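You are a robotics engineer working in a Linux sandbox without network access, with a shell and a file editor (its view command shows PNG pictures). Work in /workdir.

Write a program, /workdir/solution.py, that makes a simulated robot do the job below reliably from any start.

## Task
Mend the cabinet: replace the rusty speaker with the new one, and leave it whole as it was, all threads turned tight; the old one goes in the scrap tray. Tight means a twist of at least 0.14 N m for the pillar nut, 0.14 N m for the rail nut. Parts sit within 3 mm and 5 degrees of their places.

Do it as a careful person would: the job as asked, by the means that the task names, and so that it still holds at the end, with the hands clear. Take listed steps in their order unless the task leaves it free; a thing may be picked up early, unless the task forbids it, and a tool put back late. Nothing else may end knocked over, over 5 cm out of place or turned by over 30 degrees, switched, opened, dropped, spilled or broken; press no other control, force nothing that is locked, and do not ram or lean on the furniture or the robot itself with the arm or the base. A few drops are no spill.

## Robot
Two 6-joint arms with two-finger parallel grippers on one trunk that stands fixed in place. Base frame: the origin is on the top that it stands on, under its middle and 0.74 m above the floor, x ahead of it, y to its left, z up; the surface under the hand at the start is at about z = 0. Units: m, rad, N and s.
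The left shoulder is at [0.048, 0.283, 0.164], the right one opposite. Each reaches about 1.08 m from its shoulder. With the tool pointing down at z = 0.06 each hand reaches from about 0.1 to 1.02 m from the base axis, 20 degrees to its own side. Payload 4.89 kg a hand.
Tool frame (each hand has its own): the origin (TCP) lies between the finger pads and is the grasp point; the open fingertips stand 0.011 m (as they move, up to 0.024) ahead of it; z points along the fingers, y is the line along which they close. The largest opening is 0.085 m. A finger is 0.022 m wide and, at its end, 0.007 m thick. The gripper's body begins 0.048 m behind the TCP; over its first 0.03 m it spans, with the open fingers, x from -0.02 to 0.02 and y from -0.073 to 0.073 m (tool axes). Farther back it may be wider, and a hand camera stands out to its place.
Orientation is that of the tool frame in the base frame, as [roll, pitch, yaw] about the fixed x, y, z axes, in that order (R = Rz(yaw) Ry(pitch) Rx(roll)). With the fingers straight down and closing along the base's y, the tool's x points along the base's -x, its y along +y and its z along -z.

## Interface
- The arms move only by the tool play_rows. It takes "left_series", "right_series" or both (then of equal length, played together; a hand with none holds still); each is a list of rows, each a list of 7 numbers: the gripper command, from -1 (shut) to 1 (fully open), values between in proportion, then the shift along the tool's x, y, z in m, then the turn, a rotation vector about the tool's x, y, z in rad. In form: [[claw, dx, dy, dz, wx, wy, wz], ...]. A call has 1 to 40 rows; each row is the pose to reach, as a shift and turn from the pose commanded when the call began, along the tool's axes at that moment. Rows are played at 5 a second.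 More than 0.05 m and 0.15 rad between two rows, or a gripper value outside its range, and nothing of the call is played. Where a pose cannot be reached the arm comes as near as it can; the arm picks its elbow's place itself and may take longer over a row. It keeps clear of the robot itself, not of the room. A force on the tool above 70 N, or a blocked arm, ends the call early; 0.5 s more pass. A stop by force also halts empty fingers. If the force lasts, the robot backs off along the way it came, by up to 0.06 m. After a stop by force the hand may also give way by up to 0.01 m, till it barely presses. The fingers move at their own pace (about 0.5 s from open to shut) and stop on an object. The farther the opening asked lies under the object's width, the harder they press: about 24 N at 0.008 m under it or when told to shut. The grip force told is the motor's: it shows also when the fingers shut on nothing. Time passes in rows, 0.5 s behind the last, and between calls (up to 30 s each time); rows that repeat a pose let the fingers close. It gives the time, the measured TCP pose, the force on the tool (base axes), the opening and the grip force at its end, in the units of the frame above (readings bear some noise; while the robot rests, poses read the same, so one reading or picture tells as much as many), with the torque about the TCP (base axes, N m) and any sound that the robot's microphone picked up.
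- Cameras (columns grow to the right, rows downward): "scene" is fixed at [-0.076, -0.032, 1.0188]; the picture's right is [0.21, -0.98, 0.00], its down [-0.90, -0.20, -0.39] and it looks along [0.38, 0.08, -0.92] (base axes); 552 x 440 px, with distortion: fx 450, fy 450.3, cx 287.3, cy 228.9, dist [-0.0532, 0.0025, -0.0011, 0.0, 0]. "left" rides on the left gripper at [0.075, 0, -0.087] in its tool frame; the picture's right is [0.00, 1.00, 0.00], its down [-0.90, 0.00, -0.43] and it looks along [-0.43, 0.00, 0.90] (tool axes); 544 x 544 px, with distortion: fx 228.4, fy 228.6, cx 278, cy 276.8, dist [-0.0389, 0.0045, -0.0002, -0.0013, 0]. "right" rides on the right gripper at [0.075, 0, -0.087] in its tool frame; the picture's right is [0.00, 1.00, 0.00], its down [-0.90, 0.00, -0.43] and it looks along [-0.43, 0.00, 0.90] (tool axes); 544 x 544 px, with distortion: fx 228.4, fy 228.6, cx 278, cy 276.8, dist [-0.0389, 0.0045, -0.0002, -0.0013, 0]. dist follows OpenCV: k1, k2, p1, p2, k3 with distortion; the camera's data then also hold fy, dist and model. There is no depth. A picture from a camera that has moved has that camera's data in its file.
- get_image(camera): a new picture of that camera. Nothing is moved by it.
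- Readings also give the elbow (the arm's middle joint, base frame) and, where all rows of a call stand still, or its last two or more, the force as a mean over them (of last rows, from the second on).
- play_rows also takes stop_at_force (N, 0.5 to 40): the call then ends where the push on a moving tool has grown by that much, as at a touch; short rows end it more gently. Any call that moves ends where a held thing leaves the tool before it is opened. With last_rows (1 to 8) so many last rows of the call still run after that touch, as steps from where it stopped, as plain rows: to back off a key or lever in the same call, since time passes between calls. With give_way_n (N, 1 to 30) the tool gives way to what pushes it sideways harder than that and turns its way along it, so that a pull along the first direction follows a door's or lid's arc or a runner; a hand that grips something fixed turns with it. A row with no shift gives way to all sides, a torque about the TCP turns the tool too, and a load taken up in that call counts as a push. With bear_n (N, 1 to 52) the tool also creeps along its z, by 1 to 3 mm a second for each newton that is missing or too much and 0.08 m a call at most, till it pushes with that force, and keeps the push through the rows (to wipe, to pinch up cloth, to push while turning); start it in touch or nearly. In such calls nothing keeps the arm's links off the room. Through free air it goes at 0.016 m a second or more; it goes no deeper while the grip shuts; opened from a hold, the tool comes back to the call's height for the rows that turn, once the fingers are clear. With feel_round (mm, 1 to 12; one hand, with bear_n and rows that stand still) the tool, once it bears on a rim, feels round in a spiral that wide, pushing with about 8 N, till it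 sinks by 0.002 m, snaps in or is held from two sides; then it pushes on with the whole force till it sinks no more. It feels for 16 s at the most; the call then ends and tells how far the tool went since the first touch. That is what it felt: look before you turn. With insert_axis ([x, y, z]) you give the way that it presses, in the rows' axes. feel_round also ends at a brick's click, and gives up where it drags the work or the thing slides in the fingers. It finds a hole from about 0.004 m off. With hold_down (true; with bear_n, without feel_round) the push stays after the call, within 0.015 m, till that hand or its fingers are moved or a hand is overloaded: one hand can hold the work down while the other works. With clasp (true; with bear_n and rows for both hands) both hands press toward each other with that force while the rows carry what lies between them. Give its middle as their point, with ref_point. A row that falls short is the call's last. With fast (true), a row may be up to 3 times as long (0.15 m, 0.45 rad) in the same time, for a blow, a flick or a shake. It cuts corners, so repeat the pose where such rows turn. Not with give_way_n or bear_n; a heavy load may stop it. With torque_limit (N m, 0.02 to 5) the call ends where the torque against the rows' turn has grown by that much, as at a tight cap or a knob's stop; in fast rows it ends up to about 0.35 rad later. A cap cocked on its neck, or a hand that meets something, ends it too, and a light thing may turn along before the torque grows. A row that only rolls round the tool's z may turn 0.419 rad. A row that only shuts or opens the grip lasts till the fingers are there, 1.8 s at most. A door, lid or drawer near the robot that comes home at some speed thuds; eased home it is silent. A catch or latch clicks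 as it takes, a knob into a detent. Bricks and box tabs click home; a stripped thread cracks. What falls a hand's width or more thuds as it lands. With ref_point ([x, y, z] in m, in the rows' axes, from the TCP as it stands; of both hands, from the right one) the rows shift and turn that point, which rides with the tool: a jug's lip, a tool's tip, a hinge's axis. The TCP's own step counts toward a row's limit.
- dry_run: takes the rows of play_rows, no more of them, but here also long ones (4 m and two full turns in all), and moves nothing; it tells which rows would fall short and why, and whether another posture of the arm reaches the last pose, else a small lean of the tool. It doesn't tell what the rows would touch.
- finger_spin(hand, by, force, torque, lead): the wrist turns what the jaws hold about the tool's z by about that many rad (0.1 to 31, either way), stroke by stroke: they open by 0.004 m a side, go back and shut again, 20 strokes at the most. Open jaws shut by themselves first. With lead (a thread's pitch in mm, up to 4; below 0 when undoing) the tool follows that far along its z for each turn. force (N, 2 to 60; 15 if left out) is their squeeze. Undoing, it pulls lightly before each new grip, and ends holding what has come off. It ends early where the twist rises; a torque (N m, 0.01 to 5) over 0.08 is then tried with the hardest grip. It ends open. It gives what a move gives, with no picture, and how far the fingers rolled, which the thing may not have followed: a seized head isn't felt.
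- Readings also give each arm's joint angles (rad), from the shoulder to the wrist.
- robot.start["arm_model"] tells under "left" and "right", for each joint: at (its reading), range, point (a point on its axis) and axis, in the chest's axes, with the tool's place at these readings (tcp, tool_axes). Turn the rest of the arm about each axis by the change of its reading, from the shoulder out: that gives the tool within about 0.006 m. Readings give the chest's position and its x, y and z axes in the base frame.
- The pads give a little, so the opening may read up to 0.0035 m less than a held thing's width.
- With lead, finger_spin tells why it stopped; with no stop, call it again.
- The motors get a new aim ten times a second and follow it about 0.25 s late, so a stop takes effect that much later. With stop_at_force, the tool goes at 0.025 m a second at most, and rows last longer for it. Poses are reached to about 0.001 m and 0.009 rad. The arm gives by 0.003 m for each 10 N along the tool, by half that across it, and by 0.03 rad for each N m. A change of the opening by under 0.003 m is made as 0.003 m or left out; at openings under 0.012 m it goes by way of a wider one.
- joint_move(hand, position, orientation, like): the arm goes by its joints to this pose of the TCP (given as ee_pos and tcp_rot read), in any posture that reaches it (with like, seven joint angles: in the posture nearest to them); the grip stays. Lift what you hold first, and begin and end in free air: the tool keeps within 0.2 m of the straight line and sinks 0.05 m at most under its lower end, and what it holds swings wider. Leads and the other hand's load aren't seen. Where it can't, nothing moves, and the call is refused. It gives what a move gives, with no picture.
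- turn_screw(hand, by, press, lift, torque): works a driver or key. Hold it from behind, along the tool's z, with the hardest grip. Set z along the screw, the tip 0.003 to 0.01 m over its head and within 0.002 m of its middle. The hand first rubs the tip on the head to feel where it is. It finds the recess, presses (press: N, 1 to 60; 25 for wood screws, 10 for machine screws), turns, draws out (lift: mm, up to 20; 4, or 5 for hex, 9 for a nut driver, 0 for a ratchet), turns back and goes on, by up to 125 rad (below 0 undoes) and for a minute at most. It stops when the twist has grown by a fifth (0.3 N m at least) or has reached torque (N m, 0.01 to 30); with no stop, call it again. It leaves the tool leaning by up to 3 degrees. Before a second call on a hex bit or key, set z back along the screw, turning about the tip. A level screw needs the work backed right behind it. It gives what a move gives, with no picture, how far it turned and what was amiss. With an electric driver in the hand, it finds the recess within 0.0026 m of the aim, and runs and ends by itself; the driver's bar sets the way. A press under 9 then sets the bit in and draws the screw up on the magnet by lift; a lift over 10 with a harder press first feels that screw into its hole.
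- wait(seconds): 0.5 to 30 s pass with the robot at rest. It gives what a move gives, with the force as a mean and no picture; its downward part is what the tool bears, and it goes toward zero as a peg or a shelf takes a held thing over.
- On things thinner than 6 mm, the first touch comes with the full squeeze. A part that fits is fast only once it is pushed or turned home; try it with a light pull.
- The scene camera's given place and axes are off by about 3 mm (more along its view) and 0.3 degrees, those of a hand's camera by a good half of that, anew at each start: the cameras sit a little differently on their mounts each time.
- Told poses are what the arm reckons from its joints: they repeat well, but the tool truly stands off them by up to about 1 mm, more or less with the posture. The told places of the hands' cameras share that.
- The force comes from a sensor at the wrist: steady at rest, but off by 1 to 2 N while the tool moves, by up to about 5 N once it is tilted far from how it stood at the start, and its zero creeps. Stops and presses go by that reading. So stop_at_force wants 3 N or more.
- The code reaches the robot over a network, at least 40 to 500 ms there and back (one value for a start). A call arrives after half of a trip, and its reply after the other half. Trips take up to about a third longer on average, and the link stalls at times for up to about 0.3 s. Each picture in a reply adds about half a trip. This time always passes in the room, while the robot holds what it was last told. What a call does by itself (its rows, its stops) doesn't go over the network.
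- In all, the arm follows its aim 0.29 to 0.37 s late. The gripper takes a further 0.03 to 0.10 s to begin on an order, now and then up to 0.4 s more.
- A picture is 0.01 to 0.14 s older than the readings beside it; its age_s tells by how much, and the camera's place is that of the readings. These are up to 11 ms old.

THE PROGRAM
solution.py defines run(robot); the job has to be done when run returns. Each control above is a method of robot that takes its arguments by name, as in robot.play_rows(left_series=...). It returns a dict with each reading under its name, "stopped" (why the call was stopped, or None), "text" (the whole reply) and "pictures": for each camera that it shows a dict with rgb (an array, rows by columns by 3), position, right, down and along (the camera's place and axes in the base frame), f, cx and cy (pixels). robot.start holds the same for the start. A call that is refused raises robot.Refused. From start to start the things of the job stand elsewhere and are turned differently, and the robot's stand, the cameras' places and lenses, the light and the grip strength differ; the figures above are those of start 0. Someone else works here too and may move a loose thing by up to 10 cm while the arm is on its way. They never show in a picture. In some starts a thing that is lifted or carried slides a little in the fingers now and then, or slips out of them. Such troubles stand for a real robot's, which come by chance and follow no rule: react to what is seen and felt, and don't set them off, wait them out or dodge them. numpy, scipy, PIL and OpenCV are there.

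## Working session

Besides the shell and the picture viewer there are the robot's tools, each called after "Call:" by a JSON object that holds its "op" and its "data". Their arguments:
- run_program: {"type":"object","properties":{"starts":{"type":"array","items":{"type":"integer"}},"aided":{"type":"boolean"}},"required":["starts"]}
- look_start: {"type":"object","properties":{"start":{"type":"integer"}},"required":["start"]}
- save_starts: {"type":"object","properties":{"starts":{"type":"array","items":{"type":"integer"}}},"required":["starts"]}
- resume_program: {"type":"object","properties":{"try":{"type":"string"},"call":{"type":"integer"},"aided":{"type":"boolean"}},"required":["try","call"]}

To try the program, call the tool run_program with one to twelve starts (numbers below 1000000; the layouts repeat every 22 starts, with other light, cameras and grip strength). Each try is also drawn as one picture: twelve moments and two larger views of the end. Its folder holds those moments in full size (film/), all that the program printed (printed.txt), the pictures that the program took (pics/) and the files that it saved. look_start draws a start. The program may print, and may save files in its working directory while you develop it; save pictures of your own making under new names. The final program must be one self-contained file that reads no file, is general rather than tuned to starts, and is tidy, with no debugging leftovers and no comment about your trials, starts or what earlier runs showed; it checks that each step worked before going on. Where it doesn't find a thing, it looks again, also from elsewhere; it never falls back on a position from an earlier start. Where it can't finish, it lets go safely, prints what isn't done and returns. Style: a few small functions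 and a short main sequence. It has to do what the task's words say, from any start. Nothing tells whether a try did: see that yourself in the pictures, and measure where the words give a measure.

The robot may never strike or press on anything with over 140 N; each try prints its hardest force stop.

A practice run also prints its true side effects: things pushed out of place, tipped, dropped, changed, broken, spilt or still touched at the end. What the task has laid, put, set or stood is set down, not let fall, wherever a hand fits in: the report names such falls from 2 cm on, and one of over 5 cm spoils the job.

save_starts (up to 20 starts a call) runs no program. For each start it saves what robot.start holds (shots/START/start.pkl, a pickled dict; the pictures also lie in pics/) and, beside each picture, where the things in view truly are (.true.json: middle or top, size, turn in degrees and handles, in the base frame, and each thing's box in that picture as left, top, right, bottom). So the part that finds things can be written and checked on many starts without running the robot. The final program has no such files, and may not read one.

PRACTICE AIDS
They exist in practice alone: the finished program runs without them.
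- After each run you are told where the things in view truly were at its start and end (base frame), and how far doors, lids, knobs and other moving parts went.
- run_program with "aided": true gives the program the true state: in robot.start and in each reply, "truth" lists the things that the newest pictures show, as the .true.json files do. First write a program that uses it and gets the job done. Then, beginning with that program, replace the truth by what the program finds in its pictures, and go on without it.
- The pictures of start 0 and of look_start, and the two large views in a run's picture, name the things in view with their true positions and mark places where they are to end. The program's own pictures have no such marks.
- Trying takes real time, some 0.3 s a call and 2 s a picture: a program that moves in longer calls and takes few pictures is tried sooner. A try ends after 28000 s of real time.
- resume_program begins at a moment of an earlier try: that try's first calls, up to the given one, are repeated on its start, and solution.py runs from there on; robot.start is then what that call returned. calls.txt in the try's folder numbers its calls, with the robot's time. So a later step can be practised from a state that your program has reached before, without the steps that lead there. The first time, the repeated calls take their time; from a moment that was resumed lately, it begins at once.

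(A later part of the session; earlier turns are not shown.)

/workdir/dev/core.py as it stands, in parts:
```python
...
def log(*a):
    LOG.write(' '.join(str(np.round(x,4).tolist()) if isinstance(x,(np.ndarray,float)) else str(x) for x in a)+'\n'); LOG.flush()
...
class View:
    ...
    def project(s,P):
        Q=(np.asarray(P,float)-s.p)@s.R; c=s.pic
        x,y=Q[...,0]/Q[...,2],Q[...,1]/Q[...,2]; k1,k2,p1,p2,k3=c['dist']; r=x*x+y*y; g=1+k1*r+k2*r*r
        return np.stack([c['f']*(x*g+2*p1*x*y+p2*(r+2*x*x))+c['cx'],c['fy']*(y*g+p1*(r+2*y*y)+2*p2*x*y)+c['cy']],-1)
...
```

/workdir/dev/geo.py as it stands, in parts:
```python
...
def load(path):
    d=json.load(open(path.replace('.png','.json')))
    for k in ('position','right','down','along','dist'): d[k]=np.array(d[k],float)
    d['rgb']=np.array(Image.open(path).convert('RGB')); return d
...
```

```bash
cd /workdir; cat dev/e4.py; cat dev/geo.py; cat dev/mont.py; cat dev/sh.sh; nproc; free -g
```

```text
def run(robot):
    mode={-96:0,-92:1,-88:2,-72:3}[int(truth(robot.start['truth'],'back rail')[0]['yaw'])]
    h,c,yaw=begin(robot); t0=time.time()
    take_nut(h,on(c,yaw,0.129,0,0.113),yaw+np.pi); z=h.p[2]; undo(h); log('real',time.time()-t0); h.look(False); tr(h,'rail nut')
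    if mode in (0,2):
        h.go(h.p+[0,0,0.012]); h.look()
        if mode==0: probe(h,z+0.011,0.01)
        else: h.go([h.p[0],h.p[1],z],step=0.002,hold=2,stop_at_force=4); h.note('seat')
        do_up(h,0.08 if mode==0 else 0.15); torque_test(h); h.grip(OPEN); h.go(h.p+[0,0,0.05]); h.look(); return
    set_down(h,[0.24,-0.28],z-0.096,1.2); h.grip(OPEN); h.go(h.p+[0,0,0.03]); h.look(); h.go(h.p+[0,0,0.13])
    take_nut(h,on(c,yaw,-0.129,0,0.113),yaw+np.pi); z=h.p[2]; undo(h)
    set_down(h,[0.24,-0.36],z-0.096,1.2); h.grip(OPEN); h.go(h.p+[0,0,0.03]); h.look(); h.go(h.p+[0,0,0.13])
    h.go(on(c,yaw,0,0,0.2),yaw+np.pi,width=0.07); h.look()
    h.go(on(c,yaw,0.02 if mode==1 else 0,0,0.085+tip(0.052)+0.02)); h.look(); h.go(h.p-[0,0,0.02],stop_at_force=5); h.grip(0.04,3); h.note('rail'); h.look(False); z=h.p[2]
    h.go(h.p+[0,0,0.02],step=0.004,hold=2); h.note('lift'); h.look(); tr(h,'back rail')
    set_down(h,[0.40,-0.50],z-0.084,0.0); h.grip(0.07); h.go(h.p+[0,0,0.05]); h.look(); h.go(h.p+[0,0,0.12]); h.look(); tr(h,'back rail')
    h.go(on(c,yaw,0,0,0.2),yaw+np.pi); h.look()
    for i,(x,y) in enumerate(((1,1),(1,-1),(-1,-1),(-1,1))):
        take_nut(h,on(c,yaw,0.042*x,0.042*y,0.081),yaw+np.pi); z=h.p[2]; undo(h); h.look(False); tr(h,'pillar nut')
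        h.go(h.p+[0,0,0.015]); h.roll(h.yaw-yaw-np.pi); h.look()
        if mode==3:
            probe(h,z+0.012,0.011); do_up(h,0.1); torque_test(h); h.grip(OPEN); h.go(h.p+[0,0,0.05]); h.look(); return
        set_down(h,[0.32+0.07*(i//2),-0.28-0.08*(i%2)],z-0.019,1.2); h.grip(OPEN); h.go(h.p+[0,0,0.03]); h.look(); tr(h,'pillar nut'); h.go(h.p+[0,0,0.09])
    h.go(on(c,yaw,0,0,0.2),yaw+np.pi,width=0.075); h.look(); h.go(on(c,yaw,0,0,0.12)); h.look()
    h.go(on(c,yaw,0,0,0.068+tip(0.05)-0.016),stop_at_force=5); h.note('spk'); h.grip(0.035,3); h.note('spk'); h.look(False); z=h.p[2]
    h.go(h.p+[0,0,0.02],step=0.004,hold=2); h.note('lift'); h.look()
    set_down(h,[0.243,0.25],z-0.012,1.57,0.19); h.grip(0.075); h.go(h.p+[0,0,0.12]); h.look()
    h.go(on(c,yaw,0,0,0.2),yaw+np.pi); h.look(); h.go(on(c,yaw,0,0,0.12)); h.look(); log('real',time.time()-t0)
import numpy as np, cv2, json, pickle
from PIL import Image
def load(path):
    d=json.load(open(path.replace('.png','.json')))
    for k in ('position','right','down','along','dist'): d[k]=np.array(d[k],float)
    d['rgb']=np.array(Image.open(path).convert('RGB')); return d
def KK(c): return np.array([[c['f'],0,c['cx']],[0,c['fy'],c['cy']],[0,0,1.]])
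def ray(c,uv):
    x=cv2.undistortPoints(np.array(uv,float).reshape(-1,1,2),KK(c),c['dist']).reshape(-1,2)
    return x[:,:1]*c['right']+x[:,1:]*c['down']+c['along']
def onz(c,uv,z):
    r=ray(c,uv); return c['position']+r*((z-c['position'][2])/r[:,2:3])
def proj(c,P):
    Q=(np.asarray(P,float)-c['position'])@np.array([c['right'],c['down'],c['along']]).T
    x,y=Q[...,0]/Q[...,2],Q[...,1]/Q[...,2]; k1,k2,p1,p2,k3=c['dist']; r=x*x+y*y; g=1+k1*r+k2*r*r
    return np.stack([c['f']*(x*g+2*p1*x*y+p2*(r+2*x*x))+c['cx'],c['fy']*(y*g+p1*(r+2*y*y)+2*p2*x*y)+c['cy']],-1)
def bird(c,ctr,half,z,res,yaw=0):
    a=np.arange(-half[0],half[0],res); b=np.arange(half[1],-half[1],-res)
    A,B=np.meshgrid(a,b); cs,sn=np.cos(yaw),np.sin(yaw)
    P=np.stack([ctr[0]+A*cs-B*sn,ctr[1]+A*sn+B*cs,A*0+z],-1)
    uv=proj(c,P).astype(np.float32)
    return cv2.remap(c['rgb'],uv[...,0],uv[...,1],cv2.INTER_CUBIC)
import sys, numpy as np
from PIL import Image, ImageDraw
# usage: mont.py out cols scale [crop=x0,y0,x1,y1] files...
out, cols, sc = sys.argv[1], int(sys.argv[2]), float(sys.argv[3])
a = sys.argv[4:]; crop=None
if a[0].startswith('crop='): crop=tuple(map(int,a[0][5:].split(','))); a=a[1:]
ims=[]
for f in a:
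    im=Image.open(f).convert('RGB')
    if crop: im=im.crop(crop)
    im=im.resize((int(im.width*sc),int(im.height*sc)),Image.LANCZOS)
    ImageDraw.Draw(im).text((3,3),'/'.join(f.replace('/pics','').split('/')[-2:]),fill=(255,255,0))
    ims.append(im)
W=max(i.width for i in ims);H=max(i.height for i in ims)
o=Image.new('RGB',(W*cols,H*((len(ims)+cols-1)//cols)))
for j,im in enumerate(ims): o.paste(im,((j%cols)*W,(j//cols)*H))
o.save(out)
sed -e 's/ aim \[[^]]*\]//; s/, /,/g; s/None//; s/stopped in row \([0-9]*\) (right hand): the \([a-z]*\) .*/STOP\1 \2/; s/ room \[\([^]]*\)\]/ r[\1]/' "$@"
2
               total        used        free      shared  buff/cache   available
Mem:               3           0           3           0           0           3
Swap:              0           0           0
```

```bash
cd /workdir; python3 dev/mont.py tmp/m1.png 3 1 runs/005_start2/pics/*right.png; ls runs/005_start2/pics runs/006_start1/pics | head -150; cat shots/1/pics/*scene.true.json | head -80; ls shots/1 shots/1/pics
```

```text
runs/005_start2/pics:
000_left.json
000_left.png
000_right.json
000_right.png
000_scene.json
000_scene.png
007_right.json
007_right.png
010_right.json
010_right.png
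024_right.json
024_right.png
028_right.json
028_right.png

runs/006_start1/pics:
000_left.json
000_left.png
000_right.json
000_right.png
000_scene.json
000_scene.png
007_right.json
007_right.png
010_right.json
010_right.png
012_right.json
012_right.png
015_right.json
015_right.png
019_right.json
019_right.png
035_right.json
035_right.png
037_right.json
037_right.png
041_right.json
041_right.png
046_right.json
046_right.png
051_right.json
051_right.png
068_right.json
068_right.png
072_right.json
072_right.png
077_right.json
077_right.png
081_right.json
081_right.png
083_right.json
083_right.png
086_right.json
086_right.png
089_right.json
089_right.png
091_right.json
091_right.png
094_right.json
094_right.png
099_right.json
099_right.png
101_right.json
101_right.png
103_right.json
103_right.png
107_right.json
107_right.png
119_right.json
119_right.png
122_right.json
122_right.png
125_right.json
125_right.png
128_right.json
128_right.png
132_right.json
132_right.png
137_right.json
137_right.png
148_right.json
148_right.png
152_right.json
152_right.png
154_right.json
154_right.png
157_right.json
157_right.png
161_right.json
161_right.png
166_right.json
166_right.png
177_right.json
177_right.png
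180_right.json
180_right.png
183_right.json
183_right.png
186_right.json
186_right.png
190_right.json
190_right.png
194_right.json
194_right.png
205_right.json
205_right.png
208_right.json
208_right.png
210_right.json
210_right.png
214_right.json
214_right.png
218_right.json
218_right.png
221_right.json
221_right.png
223_right.json
223_right.png
226_right.json
226_right.png
228_right.json
228_right.png
230_right.json
230_right.png
233_right.json
233_right.png
238_right.json
238_right.png
240_right.json
240_right.png
242_right.json
242_right.png
{"time_s": 0.0, "things": [{"name": "practice cabinet", "centre": [0.217, -0.028, 0.054], "size": [0.27, 0.235, 0.107], "yaw": -92.0, "tilt": 0, "foot_top_z": [0.0, 0.107], "box": [235, 229, 365, 339]}, {"name": "new speaker", "centre": [0.045, 0.22, 0.026], "size": [0.104, 0.104, 0.052], "yaw": -102.0, "tilt": 0, "foot_top_z": [0.0, 0.052], "box": [158, 320, 217, 378]}, {"name": "back rail", "centre": [0.204, -0.028, 0.09], "size": [0.278, 0.052, 0.012], "yaw": -92.0, "tilt": 0, "foot_top_z": [0.084, 0.096], "box": [238, 258, 367, 296]}, {"name": "pillar nut", "centre": [0.164, 0.016, 0.05], "size": [0.022, 0.022, 0.062], "yaw": -92.0, "tilt": 0, "foot_top_z": [0.019, 0.081], "box": [276, 289, 287, 304]}, {"name": "pillar nut", "centre": [0.248, 0.012, 0.05], "size": [0.022, 0.022, 0.062], "yaw": -92.0, "tilt": 0, "foot_top_z": [0.019, 0.081], "box": [280, 253, 292, 264]}, {"name": "pillar nut", "centre": [0.161, -0.068, 0.05], "size": [0.022, 0.022, 0.062], "yaw": -92.0, "tilt": 0, "foot_top_z": [0.019, 0.081], "box": [314, 293, 326, 308]}, {"name": "pillar nut", "centre": [0.245, -0.072, 0.05], "size": [0.022, 0.022, 0.062], "yaw": -92.0, "tilt": 0, "foot_top_z": [0.019, 0.081], "box": [318, 258, 329, 267]}, {"name": "rail nut",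 "centre": [0.21, 0.101, 0.104], "size": [0.022, 0.022, 0.017], "yaw": -92.0, "tilt": 0, "foot_top_z": [0.096, 0.113], "box": [239, 262, 250, 274]}, {"name": "rail nut", "centre": [0.199, -0.157, 0.104], "size": [0.022, 0.022, 0.017], "yaw": -92.0, "tilt": 0, "foot_top_z": [0.096, 0.113], "box": [357, 275, 370, 287]}, {"name": "rusty speaker", "centre": [0.204, -0.028, 0.042], "size": [0.104, 0.104, 0.052], "yaw": -92.0, "tilt": 0, "foot_top_z": [0.016, 0.068], "box": [277, 265, 324, 311]}, {"name": "scrap tray", "top": [0.243, 0.25, 0.004], "size": [0.148, 0.138], "yaw": -90.0}, {"name": "leaflet", "centre": [0.517, -0.096, 0.133], "size": [0.42, 0.193, 0.265], "yaw": -89.0, "tilt": 0, "foot_top_z": [0.0, 0.265], "box": [249, 88, 444, 212]}]}shots/1:
pics
start.pkl

shots/1/pics:
000_left.json
000_left.png
000_left.true.json
000_right.json
000_right.png
000_right.true.json
000_scene.json
000_scene.png
000_scene.true.json
```

View /workdir/tmp/m1.png

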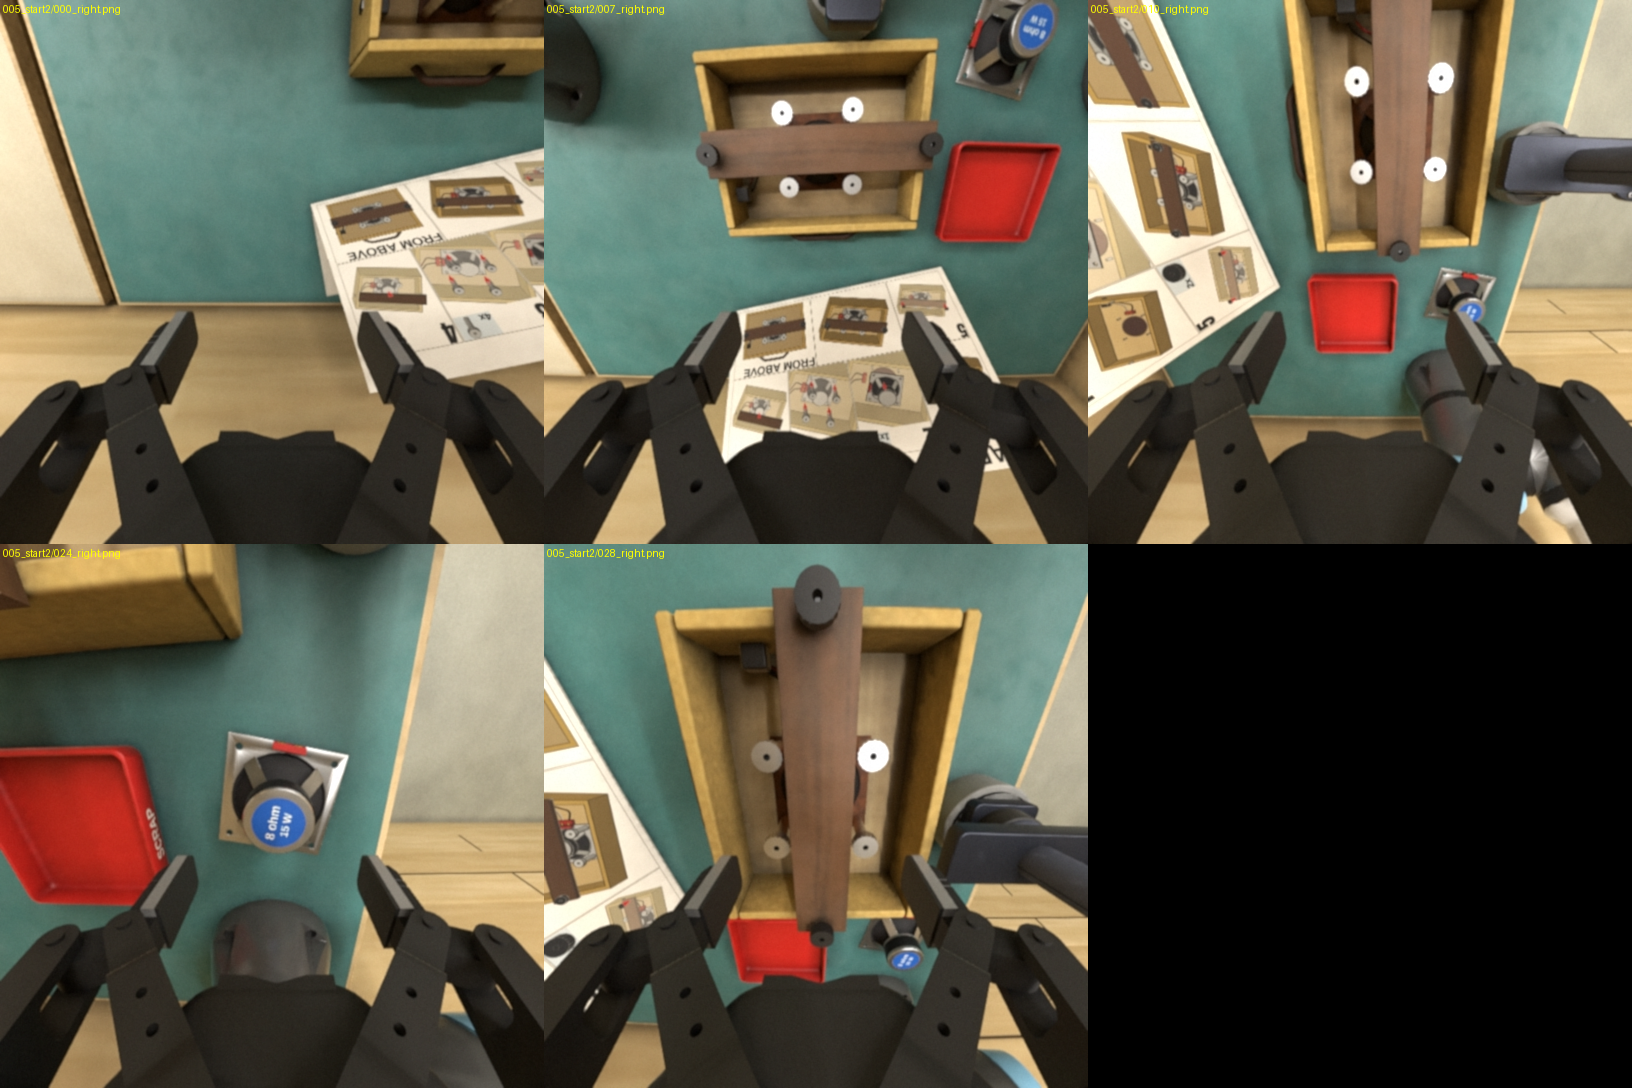

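```bash
cd /workdir; P=runs/006_start1/pics; python3 dev/mont.py tmp/m1.png 4 0.85 $P/{019,037,046,081,089,099,103,107,122,132,228,242}_right.png
```

```text
(no output)
```

View /workdir/tmp/m1.png

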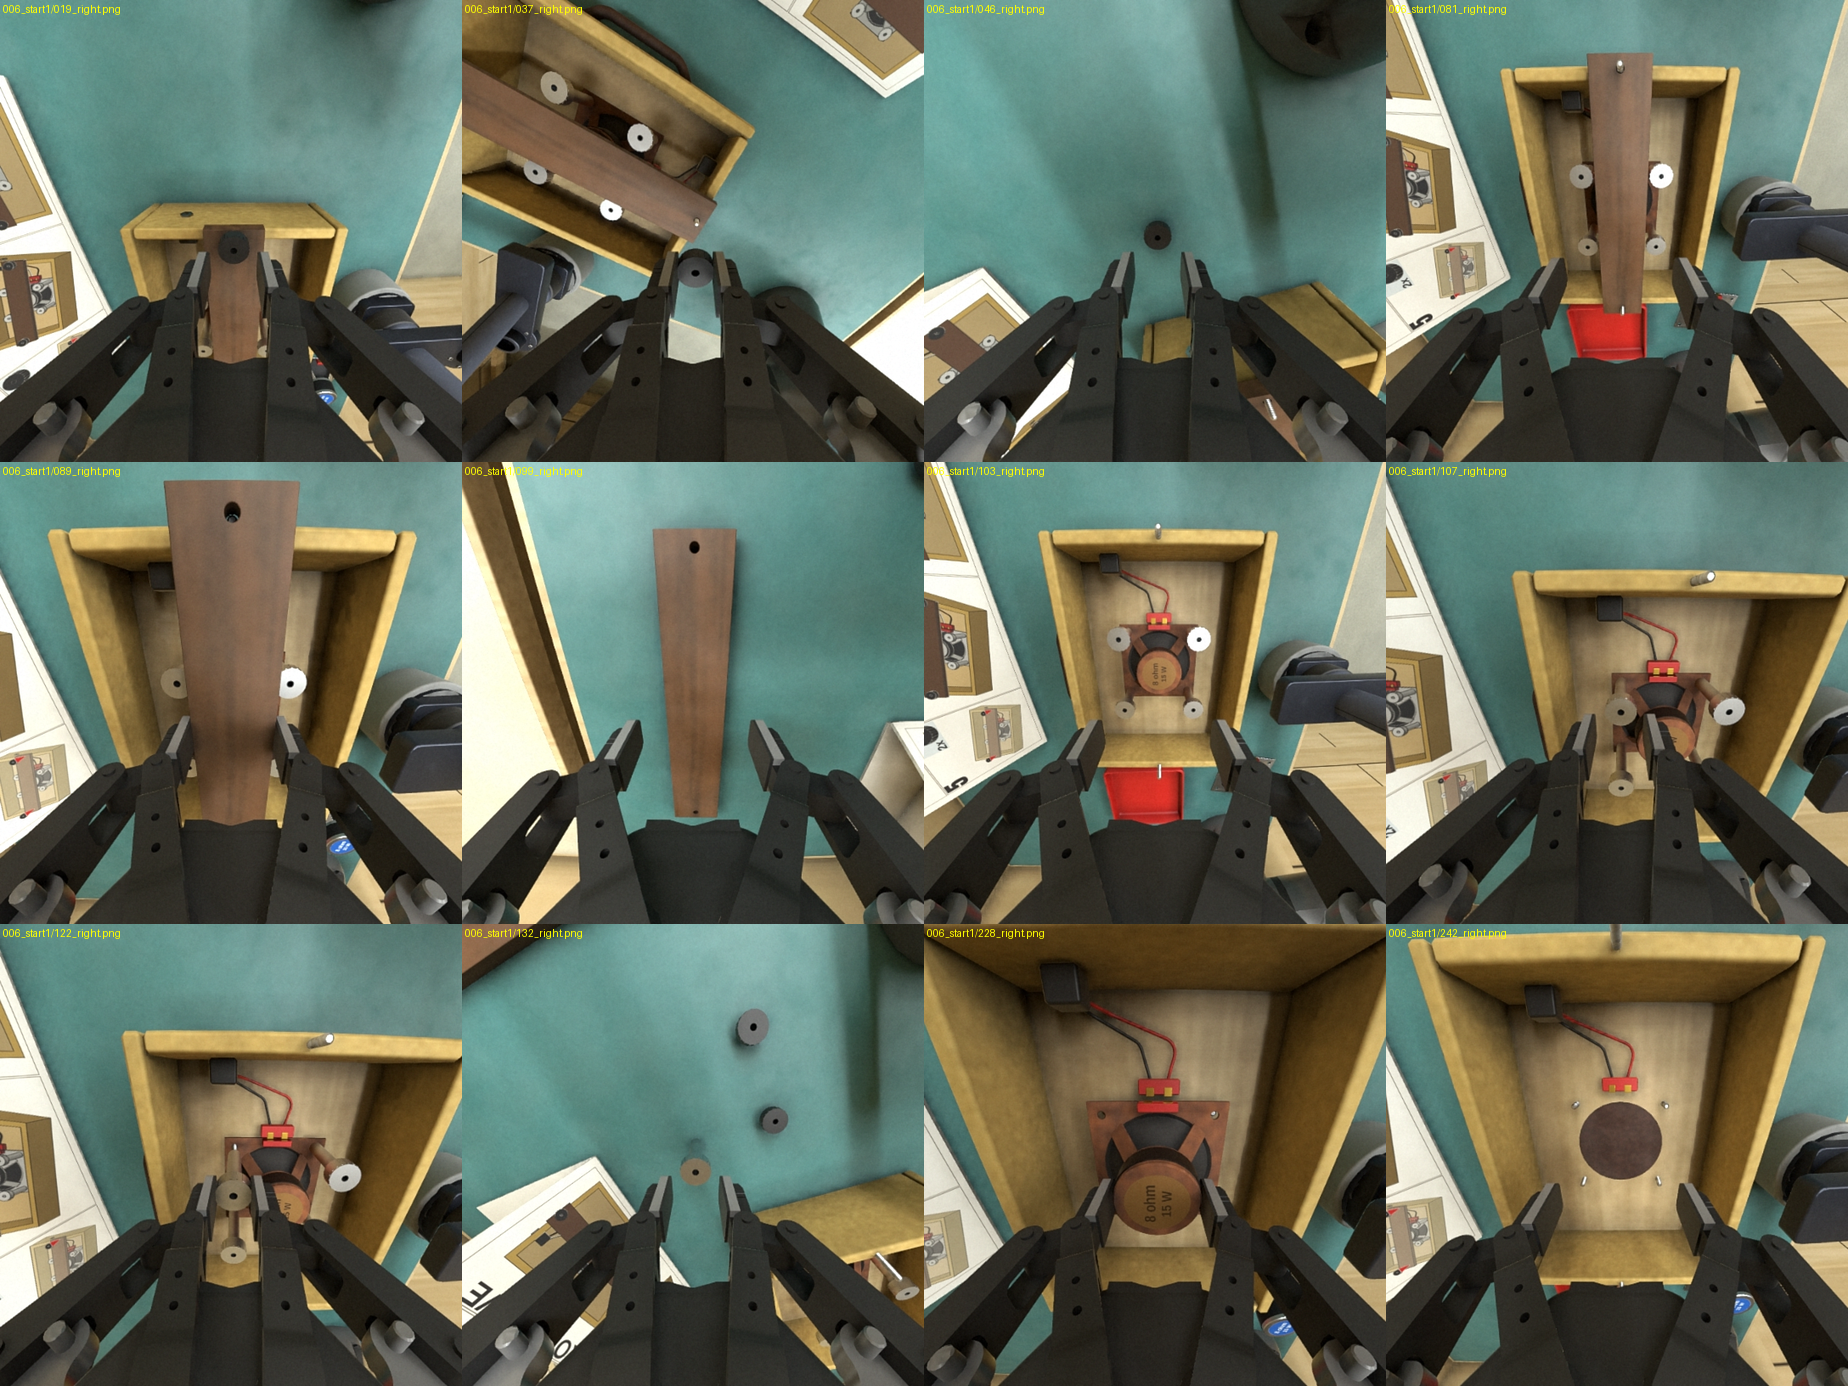

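```bash
cd /workdir; ls runs/006_start2; cat runs/006_start2/printed.txt | tail -30; bash dev/sh.sh runs/006_start2/log.txt | cut -c1-260 | tail -50
```

```text
calls.txt
film
film.png
log.txt
pics
printed.txt
solution.py
cal [0.3028,0.1998,3.9594,0.5448,0.4654,1.3053] 16 0.0681
nut [0.1905,-0.1625,0.113] 0.9481
down t 22.6 at [0.1909,-0.1625,0.1251] yaw 1.61 F [0.23,0.26,0.19] T [-0.02,-0.01,0.01] w 0.0315 g 0.1 r[4.014,-1.92]  
undo 5.8 t 30.2 at [0.1908,-0.1627,0.1255] yaw 3.48 F [0.77,1.18,-5.74] T [-0.14,0.08,0.04] w 0.0224 g 37.9 r[5.934,-0.175]  
undo 11.8 t 38.7 at [0.1911,-0.1626,0.1266] yaw 3.61 F [0.96,0.35,-5.58] T [0.12,0.0,0.02] w 0.0239 g 41.7 r[5.934,0.0]  
undo 17.7 t 47.2 at [0.191,-0.1626,0.1272] yaw 3.56 F [0.29,1.1,-5.91] T [0.14,-0.2,-0.01] w 0.022 g 37.3 r[5.934,0.0]  
undo 23.5 t 55.7 at [0.1912,-0.1628,0.1281] yaw 3.51 F [0.97,0.57,-5.8] T [0.28,0.1,0.01] w 0.0239 g 41.1 r[5.934,-0.175]  
undo 29.5 t 64.2 at [0.1912,-0.1628,0.1285] yaw 3.63 F [0.87,0.91,-5.79] T [0.03,0.02,0.01] w 0.0224 g 37.3 r[5.934,0.0]  
undo 35.4 t 72.7 at [0.191,-0.163,0.13] yaw 3.58 F [0.92,1.04,-5.49] T [0.04,0.01,0.01] w 0.0239 g 40.9 r[5.934,0.0]  
undo 41.2 t 81.6 at [0.1908,-0.1629,0.1328] yaw 3.53 F [0.07,-0.04,-0.13] T [0.0,-0.01,-0.01] w 0.0224 g 37.5 r[5.934,0.0]  
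real 145.3928
   true rail nut [([0.18,0.094,0.104],-88.0,0),([0.191,-0.164,0.112],111.0,0)]
seat t 85.3 at [0.191,-0.1631,0.1295] yaw 3.53 F [0.8,-0.3,0.4] T [0.05,0.1,-0.01] w 0.0224 g 37.2 r[5.934,0.0] STOP9 force
 grip t 88.2 at [0.1908,-0.1632,0.1299] yaw 3.48 F [-0.99,-0.41,3.09] T [-0.03,-0.04,0.02] w 0.0224 g 35.3 r[5.934,-0.175]  
up 5.8 t 92.2 at [0.1908,-0.163,0.1292] yaw -2.35 F [-3.43,-1.04,1.02] T [-0.05,0.1,0.02] w 0.0224 g 35.3 r[0.0,-5.934]  
 grip t 98.0 at [0.1914,-0.1629,0.129] yaw 3.53 F [0.72,-1.42,0.54] T [0.04,0.0,0.02] w 0.0239 g 41.0 r[5.934,0.0]  
up 11.7 t 102.1 at [0.1909,-0.1624,0.1285] yaw -2.3 F [-0.36,1.38,-0.32] T [-0.03,-0.08,0.02] w 0.0239 g 41.1 r[0.0,-5.934]  
 grip t 108.0 at [0.1911,-0.163,0.1291] yaw 3.58 F [-0.4,-1.03,3.37] T [-0.02,0.0,0.03] w 0.0224 g 37.5 r[5.934,0.0]  
up 17.5 t 112.1 at [0.1906,-0.1625,0.1284] yaw -2.25 F [-1.98,-2.49,3.76] T [0.19,-0.05,0.01] w 0.0224 g 37.2 r[0.175,-5.934]  
 grip t 117.8 at [0.1911,-0.1627,0.1275] yaw 3.63 F [-0.27,0.29,0.56] T [-0.02,0.01,0.01] w 0.0239 g 40.9 r[5.934,0.0]  
up 23.5 t 121.9 at [0.191,-0.1626,0.1269] yaw -2.37 F [-0.82,-1.04,0.36] T [-0.06,-0.01,0.01] w 0.0239 g 40.7 r[0.0,-5.934]  
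 grip t 127.6 at [0.191,-0.1629,0.127] yaw 3.51 F [-0.2,-0.14,0.37] T [-0.07,-0.07,0.02] w 0.0224 g 36.5 r[5.934,-0.175]  
up 29.3 t 131.7 at [0.1907,-0.1628,0.126] yaw -2.32 F [-3.0,-1.75,1.02] T [-0.22,-0.01,0.01] w 0.0224 g 37.3 r[0.0,-5.934]  
 grip t 137.8 at [0.1908,-0.163,0.1264] yaw 3.56 F [-0.41,-0.84,2.84] T [-0.02,0.06,0.02] w 0.0239 g 41.5 r[5.934,0.0]  
up 35.2 t 141.9 at [0.1907,-0.1628,0.1256] yaw -2.27 F [-2.35,-1.53,1.14] T [0.07,0.27,-0.01] w 0.0239 g 41.6 r[0.175,-5.934]  
 grip t 147.6 at [0.1909,-0.1626,0.1253] yaw 3.61 F [0.1,-0.89,2.93] T [-0.07,0.18,-0.01] w 0.0224 g 37.4 r[5.934,0.0]  
up 38.2 t 150.1 at [0.1898,-0.1638,0.1247] yaw 0.62 F [0.4,-0.1,0.3] T [0.01,0.03,-0.22] w 0.022 g 37.4 r[2.967,-2.967] STOP9 torque
 rest t 151.4 at [0.1898,-0.1639,0.1247] yaw 0.62 F [0.95,0.07,0.91] T [-0.2,-0.16,0.1] w 0.022 g 36.7 r[2.967,-2.967]  
tight 0.20 t 152.5 at [0.1897,-0.1638,0.1247] yaw 0.57 F [1.1,0.3,0.3] T [0.1,0.21,-0.25] w 0.022 g 37.4 r[2.967,-2.967] STOP3 torque
   true rail nut [([0.18,0.094,0.104],-88.0,0),([0.19,-0.164,0.104],78.0,0)]
   true pillar nut [([0.141,0.005,0.05],-88.0,0),([0.225,0.009,0.05],-88.0,0),([0.145,-0.078,0.05],-88.0,0),([0.229,-0.075,0.05],-88.0,0)]
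 open t 154.0 at [0.1898,-0.1638,0.1247] yaw 0.57 F [0.4,-0.27,0.44] T [0.04,0.03,0.0] w 0.0323 g 0.0 r[2.967,-2.967]  
 rest t 156.6 at [0.1897,-0.1638,0.1247] yaw 0.57 F [0.0,-0.27,1.18] T [0.25,0.05,-0.02] w 0.022 g 34.8 r[2.967,-2.967]  
tight 0.30 t 159.1 at [0.1896,-0.1637,0.1247] yaw 0.39 F [0.0,-0.1,0.4] T [-0.01,-0.08,-0.12] w 0.022 g 34.8 r[2.793,-3.142] STOP5 torque
   true rail nut [([0.18,0.094,0.104],-88.0,0),([0.19,-0.164,0.104],68.0,0)]
   true pillar nut [([0.141,0.005,0.05],-88.0,0),([0.225,0.009,0.05],-88.0,0),([0.145,-0.078,0.05],-88.0,0),([0.229,-0.075,0.05],-88.0,0)]
 open t 160.3 at [0.1896,-0.1637,0.1247] yaw 0.39 F [0.36,-0.29,0.16] T [0.03,0.08,0.01] w 0.0323 g 0.1 r[2.793,-3.142]  
 rest t 162.9 at [0.1896,-0.1637,0.1248] yaw 0.39 F [-0.15,-0.36,0.94] T [0.13,0.18,-0.12] w 0.022 g 34.3 r[2.793,-3.142]  
tight 0.45 t 167.8 at [0.1896,-0.1634,0.1246] yaw -0.02 F [-1.0,-1.2,1.7] T [0.21,-0.05,-0.06] w 0.0224 g 43.7 r[2.269,-3.665] STOP10 torque
   true rail nut [([0.18,0.094,0.104],-88.0,0),([0.19,-0.164,0.104],46.0,0)]
   true pillar nut [([0.141,0.005,0.05],-88.0,0),([0.225,0.009,0.05],-88.0,0),([0.145,-0.078,0.05],-88.0,0),([0.229,-0.075,0.05],-88.0,0)]
 open t 169.3 at [0.1896,-0.1634,0.1246] yaw -0.02 F [0.31,-0.08,0.04] T [0.02,0.04,-0.01] w 0.0323 g 0.0 r[2.269,-3.665]  
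 rest t 171.9 at [0.1895,-0.1634,0.1247] yaw -0.02 F [0.08,-0.38,1.28] T [-0.11,-0.06,0.22] w 0.0224 g 35.5 r[2.269,-3.665]  
tight 0.70 t 178.6 at [0.1897,-0.1629,0.1245] yaw -1.22 F [4.8,2.4,0.5] T [0.03,0.1,0.37] w 0.0239 g 41.3 r[1.222,-4.887]  
   true rail nut [([0.18,0.094,0.104],-88.0,0),([0.19,-0.164,0.104],39.0,0)]
   true pillar nut [([0.141,0.005,0.05],-88.0,0),([0.225,0.009,0.05],-88.0,0),([0.145,-0.079,0.05],-88.0,0),([0.228,-0.075,0.05],-88.0,0)]
 open t 180.1 at [0.1897,-0.163,0.1245] yaw -1.22 F [0.85,0.16,0.43] T [0.01,0.04,0.0] w 0.0327 g 0.1 r[1.222,-4.887]  
```

```bash
cd /workdir; cat runs/006_start1/calls.txt | cut -c1-150 | sed -n '1,12p;170,205p'; grep cal runs/*/log.txt; python3 -c "
import pickle;d=pickle.load(open('shots/1/start.pkl','rb'));print(d.keys());print(d['text']);print(d['arm_model']['right'])"
```

```text
1 2.5 s play_rows
2 4.8 s play_rows
3 6.9 s play_rows
4 8.2 s play_rows
5 10.8 s play_rows
6 11.2 s get_image
7 14.8 s play_rows
8 15.3 s get_image
9 17.5 s play_rows
10 17.9 s get_image
11 20.9 s play_rows
12 21.4 s get_image
170 573.9 s get_image
171 577.1 s play_rows
172 579.2 s play_rows
173 579.7 s get_image
174 582.0 s play_rows
175 583.6 s play_rows
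176 584.9 s play_rows
177 585.3 s get_image
178 587.1 s play_rows
179 589.9 s play_rows
180 590.3 s get_image
181 592.1 s play_rows
182 592.5 s get_image
183 595.8 s play_rows
184 597.8 s play_rows
185 598.2 s get_image
186 601.2 s play_rows
187 601.7 s get_image
188 603.6 s play_rows
189 604.0 s get_image
190 606.6 s play_rows
191 608.8 s play_rows
192 609.2 s get_image
193 611.5 s play_rows
194 613.0 s play_rows
195 614.7 s play_rows
196 615.2 s get_image
197 617.7 s play_rows
198 618.1 s get_image
199 619.9 s play_rows
200 620.4 s get_image
runs/006_start0/log.txt:cal [-1.3855, 1.2863, 1.5417, -1.4791, -1.2201, -0.548] 16 0.0598
runs/006_start1/log.txt:cal [1.8961, 0.6108, 0.1552, -1.501, 0.8578, 1.1046] 16 0.0571
runs/006_start2/log.txt:cal [0.3028, 0.1998, 3.9594, 0.5448, 0.4654, 1.3053] 16 0.0681
runs/006_start3/log.txt:cal [-0.6204, 0.8518, -1.5172, 1.6368, 0.5653, 4.3376] 16 0.0412
dict_keys(['stopped', 'text', 't', 'left_ee_pos', 'left_tcp_rot', 'left_wrist_force', 'left_ft_torque', 'left_width', 'left_gripper_force', 'left_joint angles', 'left_elbow', 'right_ee_pos', 'right_tcp_rot', 'right_wrist_force', 'right_ft_torque', 'right_width', 'right_gripper_force', 'right_joint angles', 'right_elbow', 'chest position', 'chest axes', 'pictures', 'arm_model'])
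t: 0.0
left_ee_pos: [0.5964, 0.277, 0.3094]
left_tcp_rot: [-3.141, -0.002, 3.142]
left_wrist_force: [0.0, 0.0, 0.0]
left_ft_torque: [0.0, 0.0, 0.0]
left_width: 0.0853
left_gripper_force: 0.0
left_joint angles: [0.016, 0.115, 0.0, 1.545, 1.658, 1.571, 0.016]
left_elbow: [0.1089, 0.4121, 0.586]
right_ee_pos: [0.4965, -0.2605, 0.357]
right_tcp_rot: [-3.142, 0.0, 3.141]
right_wrist_force: [0.0, 0.0, 0.0]
right_ft_torque: [0.0, 0.0, 0.0]
right_width: 0.0853
right_gripper_force: 0.2
right_joint angles: [0.058, -0.11, 0.0, 1.648, 1.538, 1.571, 0.058]
right_elbow: [0.013, -0.416, 0.5859]
chest position: [0.0001, 0.0001, 0.1639]
chest axes: [[1.0, 0.0, 0.0], [0.0, 1.0, 0.0], [0.0, 0.0, 1.0]]
{'at': [0.05777, -0.10978, 0.0, 1.64829, 1.53851, 1.5708, 0.05742], 'range': [[-2.96706, 2.96706], [-1.65806, 1.95477], [0.0, 0.0], [0.03491, 2.86234], [-1.15192, 4.76475], [-2.96706, 2.96706], [-3.05433, 3.05433]], 'point': [[0.06, -0.42, 0.0], [0.052, -0.2822, 0.0], [0.052, -0.2822, 0.0], [0.0131, -0.4157, 0.4225], [0.4043, -0.3931, 0.4351], [0.3969, -0.2663, 0.4351], [0.4968, -0.2605, 0.3351]], 'axis': [[0.0, 0.0, 1.0], [-0.0578, 0.9983, 0.0], [0.0, 0.0, 0.0], [-0.0578, 0.9983, 0.0], [0.0578, -0.9983, 0.0], [-0.9983, -0.0578, 0.0001], [-0.0001, 0.0, -1.0]], 'slides': [False, False, False, False, False, False, False], 'tcp': [0.4967, -0.2605, 0.193], 'tool_axes': [[-1.0, -0.0004, 0.0001], [-0.0004, 1.0, 0.0], [-0.0001, 0.0, -1.0]]}
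```

```bash
cd /workdir; cat > dev/t1.py <<'EOF'
import sys,re,os,glob,json; sys.path.insert(0,'dev')
from geo import load
import numpy as np, cv2
os.chdir('tmp'); from core import *; os.chdir('..')
def mount(run):
    m=re.search(r'cal \[([^\]]*)\]',open(run+'/log.txt').read()); return np.array(eval(m.group(1)))*1e-3
def plan(v,c,yaw,half,res):
    A,B=np.meshgrid(np.arange(-half[0],half[0],res),np.arange(half[1],-half[1],-res)); cs,sn=np.cos(yaw),np.sin(yaw)
    uv=v.project(np.stack([c[0]+A*cs-B*sn,c[1]+A*sn+B*cs,A*0+c[2]],-1)).astype(np.float32)
    return cv2.remap(v.rgb,uv[...,0],uv[...,1],cv2.INTER_CUBIC).clip(0,255).astype(np.uint8)
from PIL import Image
v=View(load('runs/005_start2/pics/024_right.png'),np.zeros(6)); T=json.load(open('shots/2/pics/000_scene.true.json'))['things']
s=[t for t in T if t['name']=='new speaker'][0]; print(s, v.tool_p)
a=plan(v,[*s['centre'][:2],0.003],np.radians(s['yaw']),(0.08,0.08),0.00025)
m=mount('runs/006_start1')
v=View(load('runs/006_start1/pics/242_right.png'),m); b=plan(v,[0.204,-0.028,0.016],np.radians(-92),(0.08,0.08),0.00025)
v=View(load('runs/006_start1/pics/230_right.png'),m); print(v.tool_p); c=plan(v,[*v.tool_p[:2],v.tool_p[2]-0.054],np.radians(-92),(0.08,0.08),0.00025)
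v=View(load('runs/006_start1/pics/089_right.png'),m); print(v.tool_p); d=plan(v,[*(v.tool_p[:2]+[0,-0.07]),v.tool_p[2]-0.010],np.radians(-92),(0.08,0.08),0.00025)
Image.fromarray(np.vstack([np.hstack([a,b]),np.hstack([c,d])])).save('tmp/m1.png')
EOF
python3 dev/t1.py
```

```text
{'name': 'new speaker', 'centre': [0.05, 0.221, 0.026], 'size': [0.104, 0.104, 0.052], 'yaw': -101.0, 'tilt': 0, 'foot_top_z': [0.0, 0.052], 'box': [152, 296, 204, 351]} [0.04981669 0.22108099 0.11979875]
[ 0.20458658 -0.02709316  0.18974074]
[ 0.20321776 -0.04834906  0.12586031]
```

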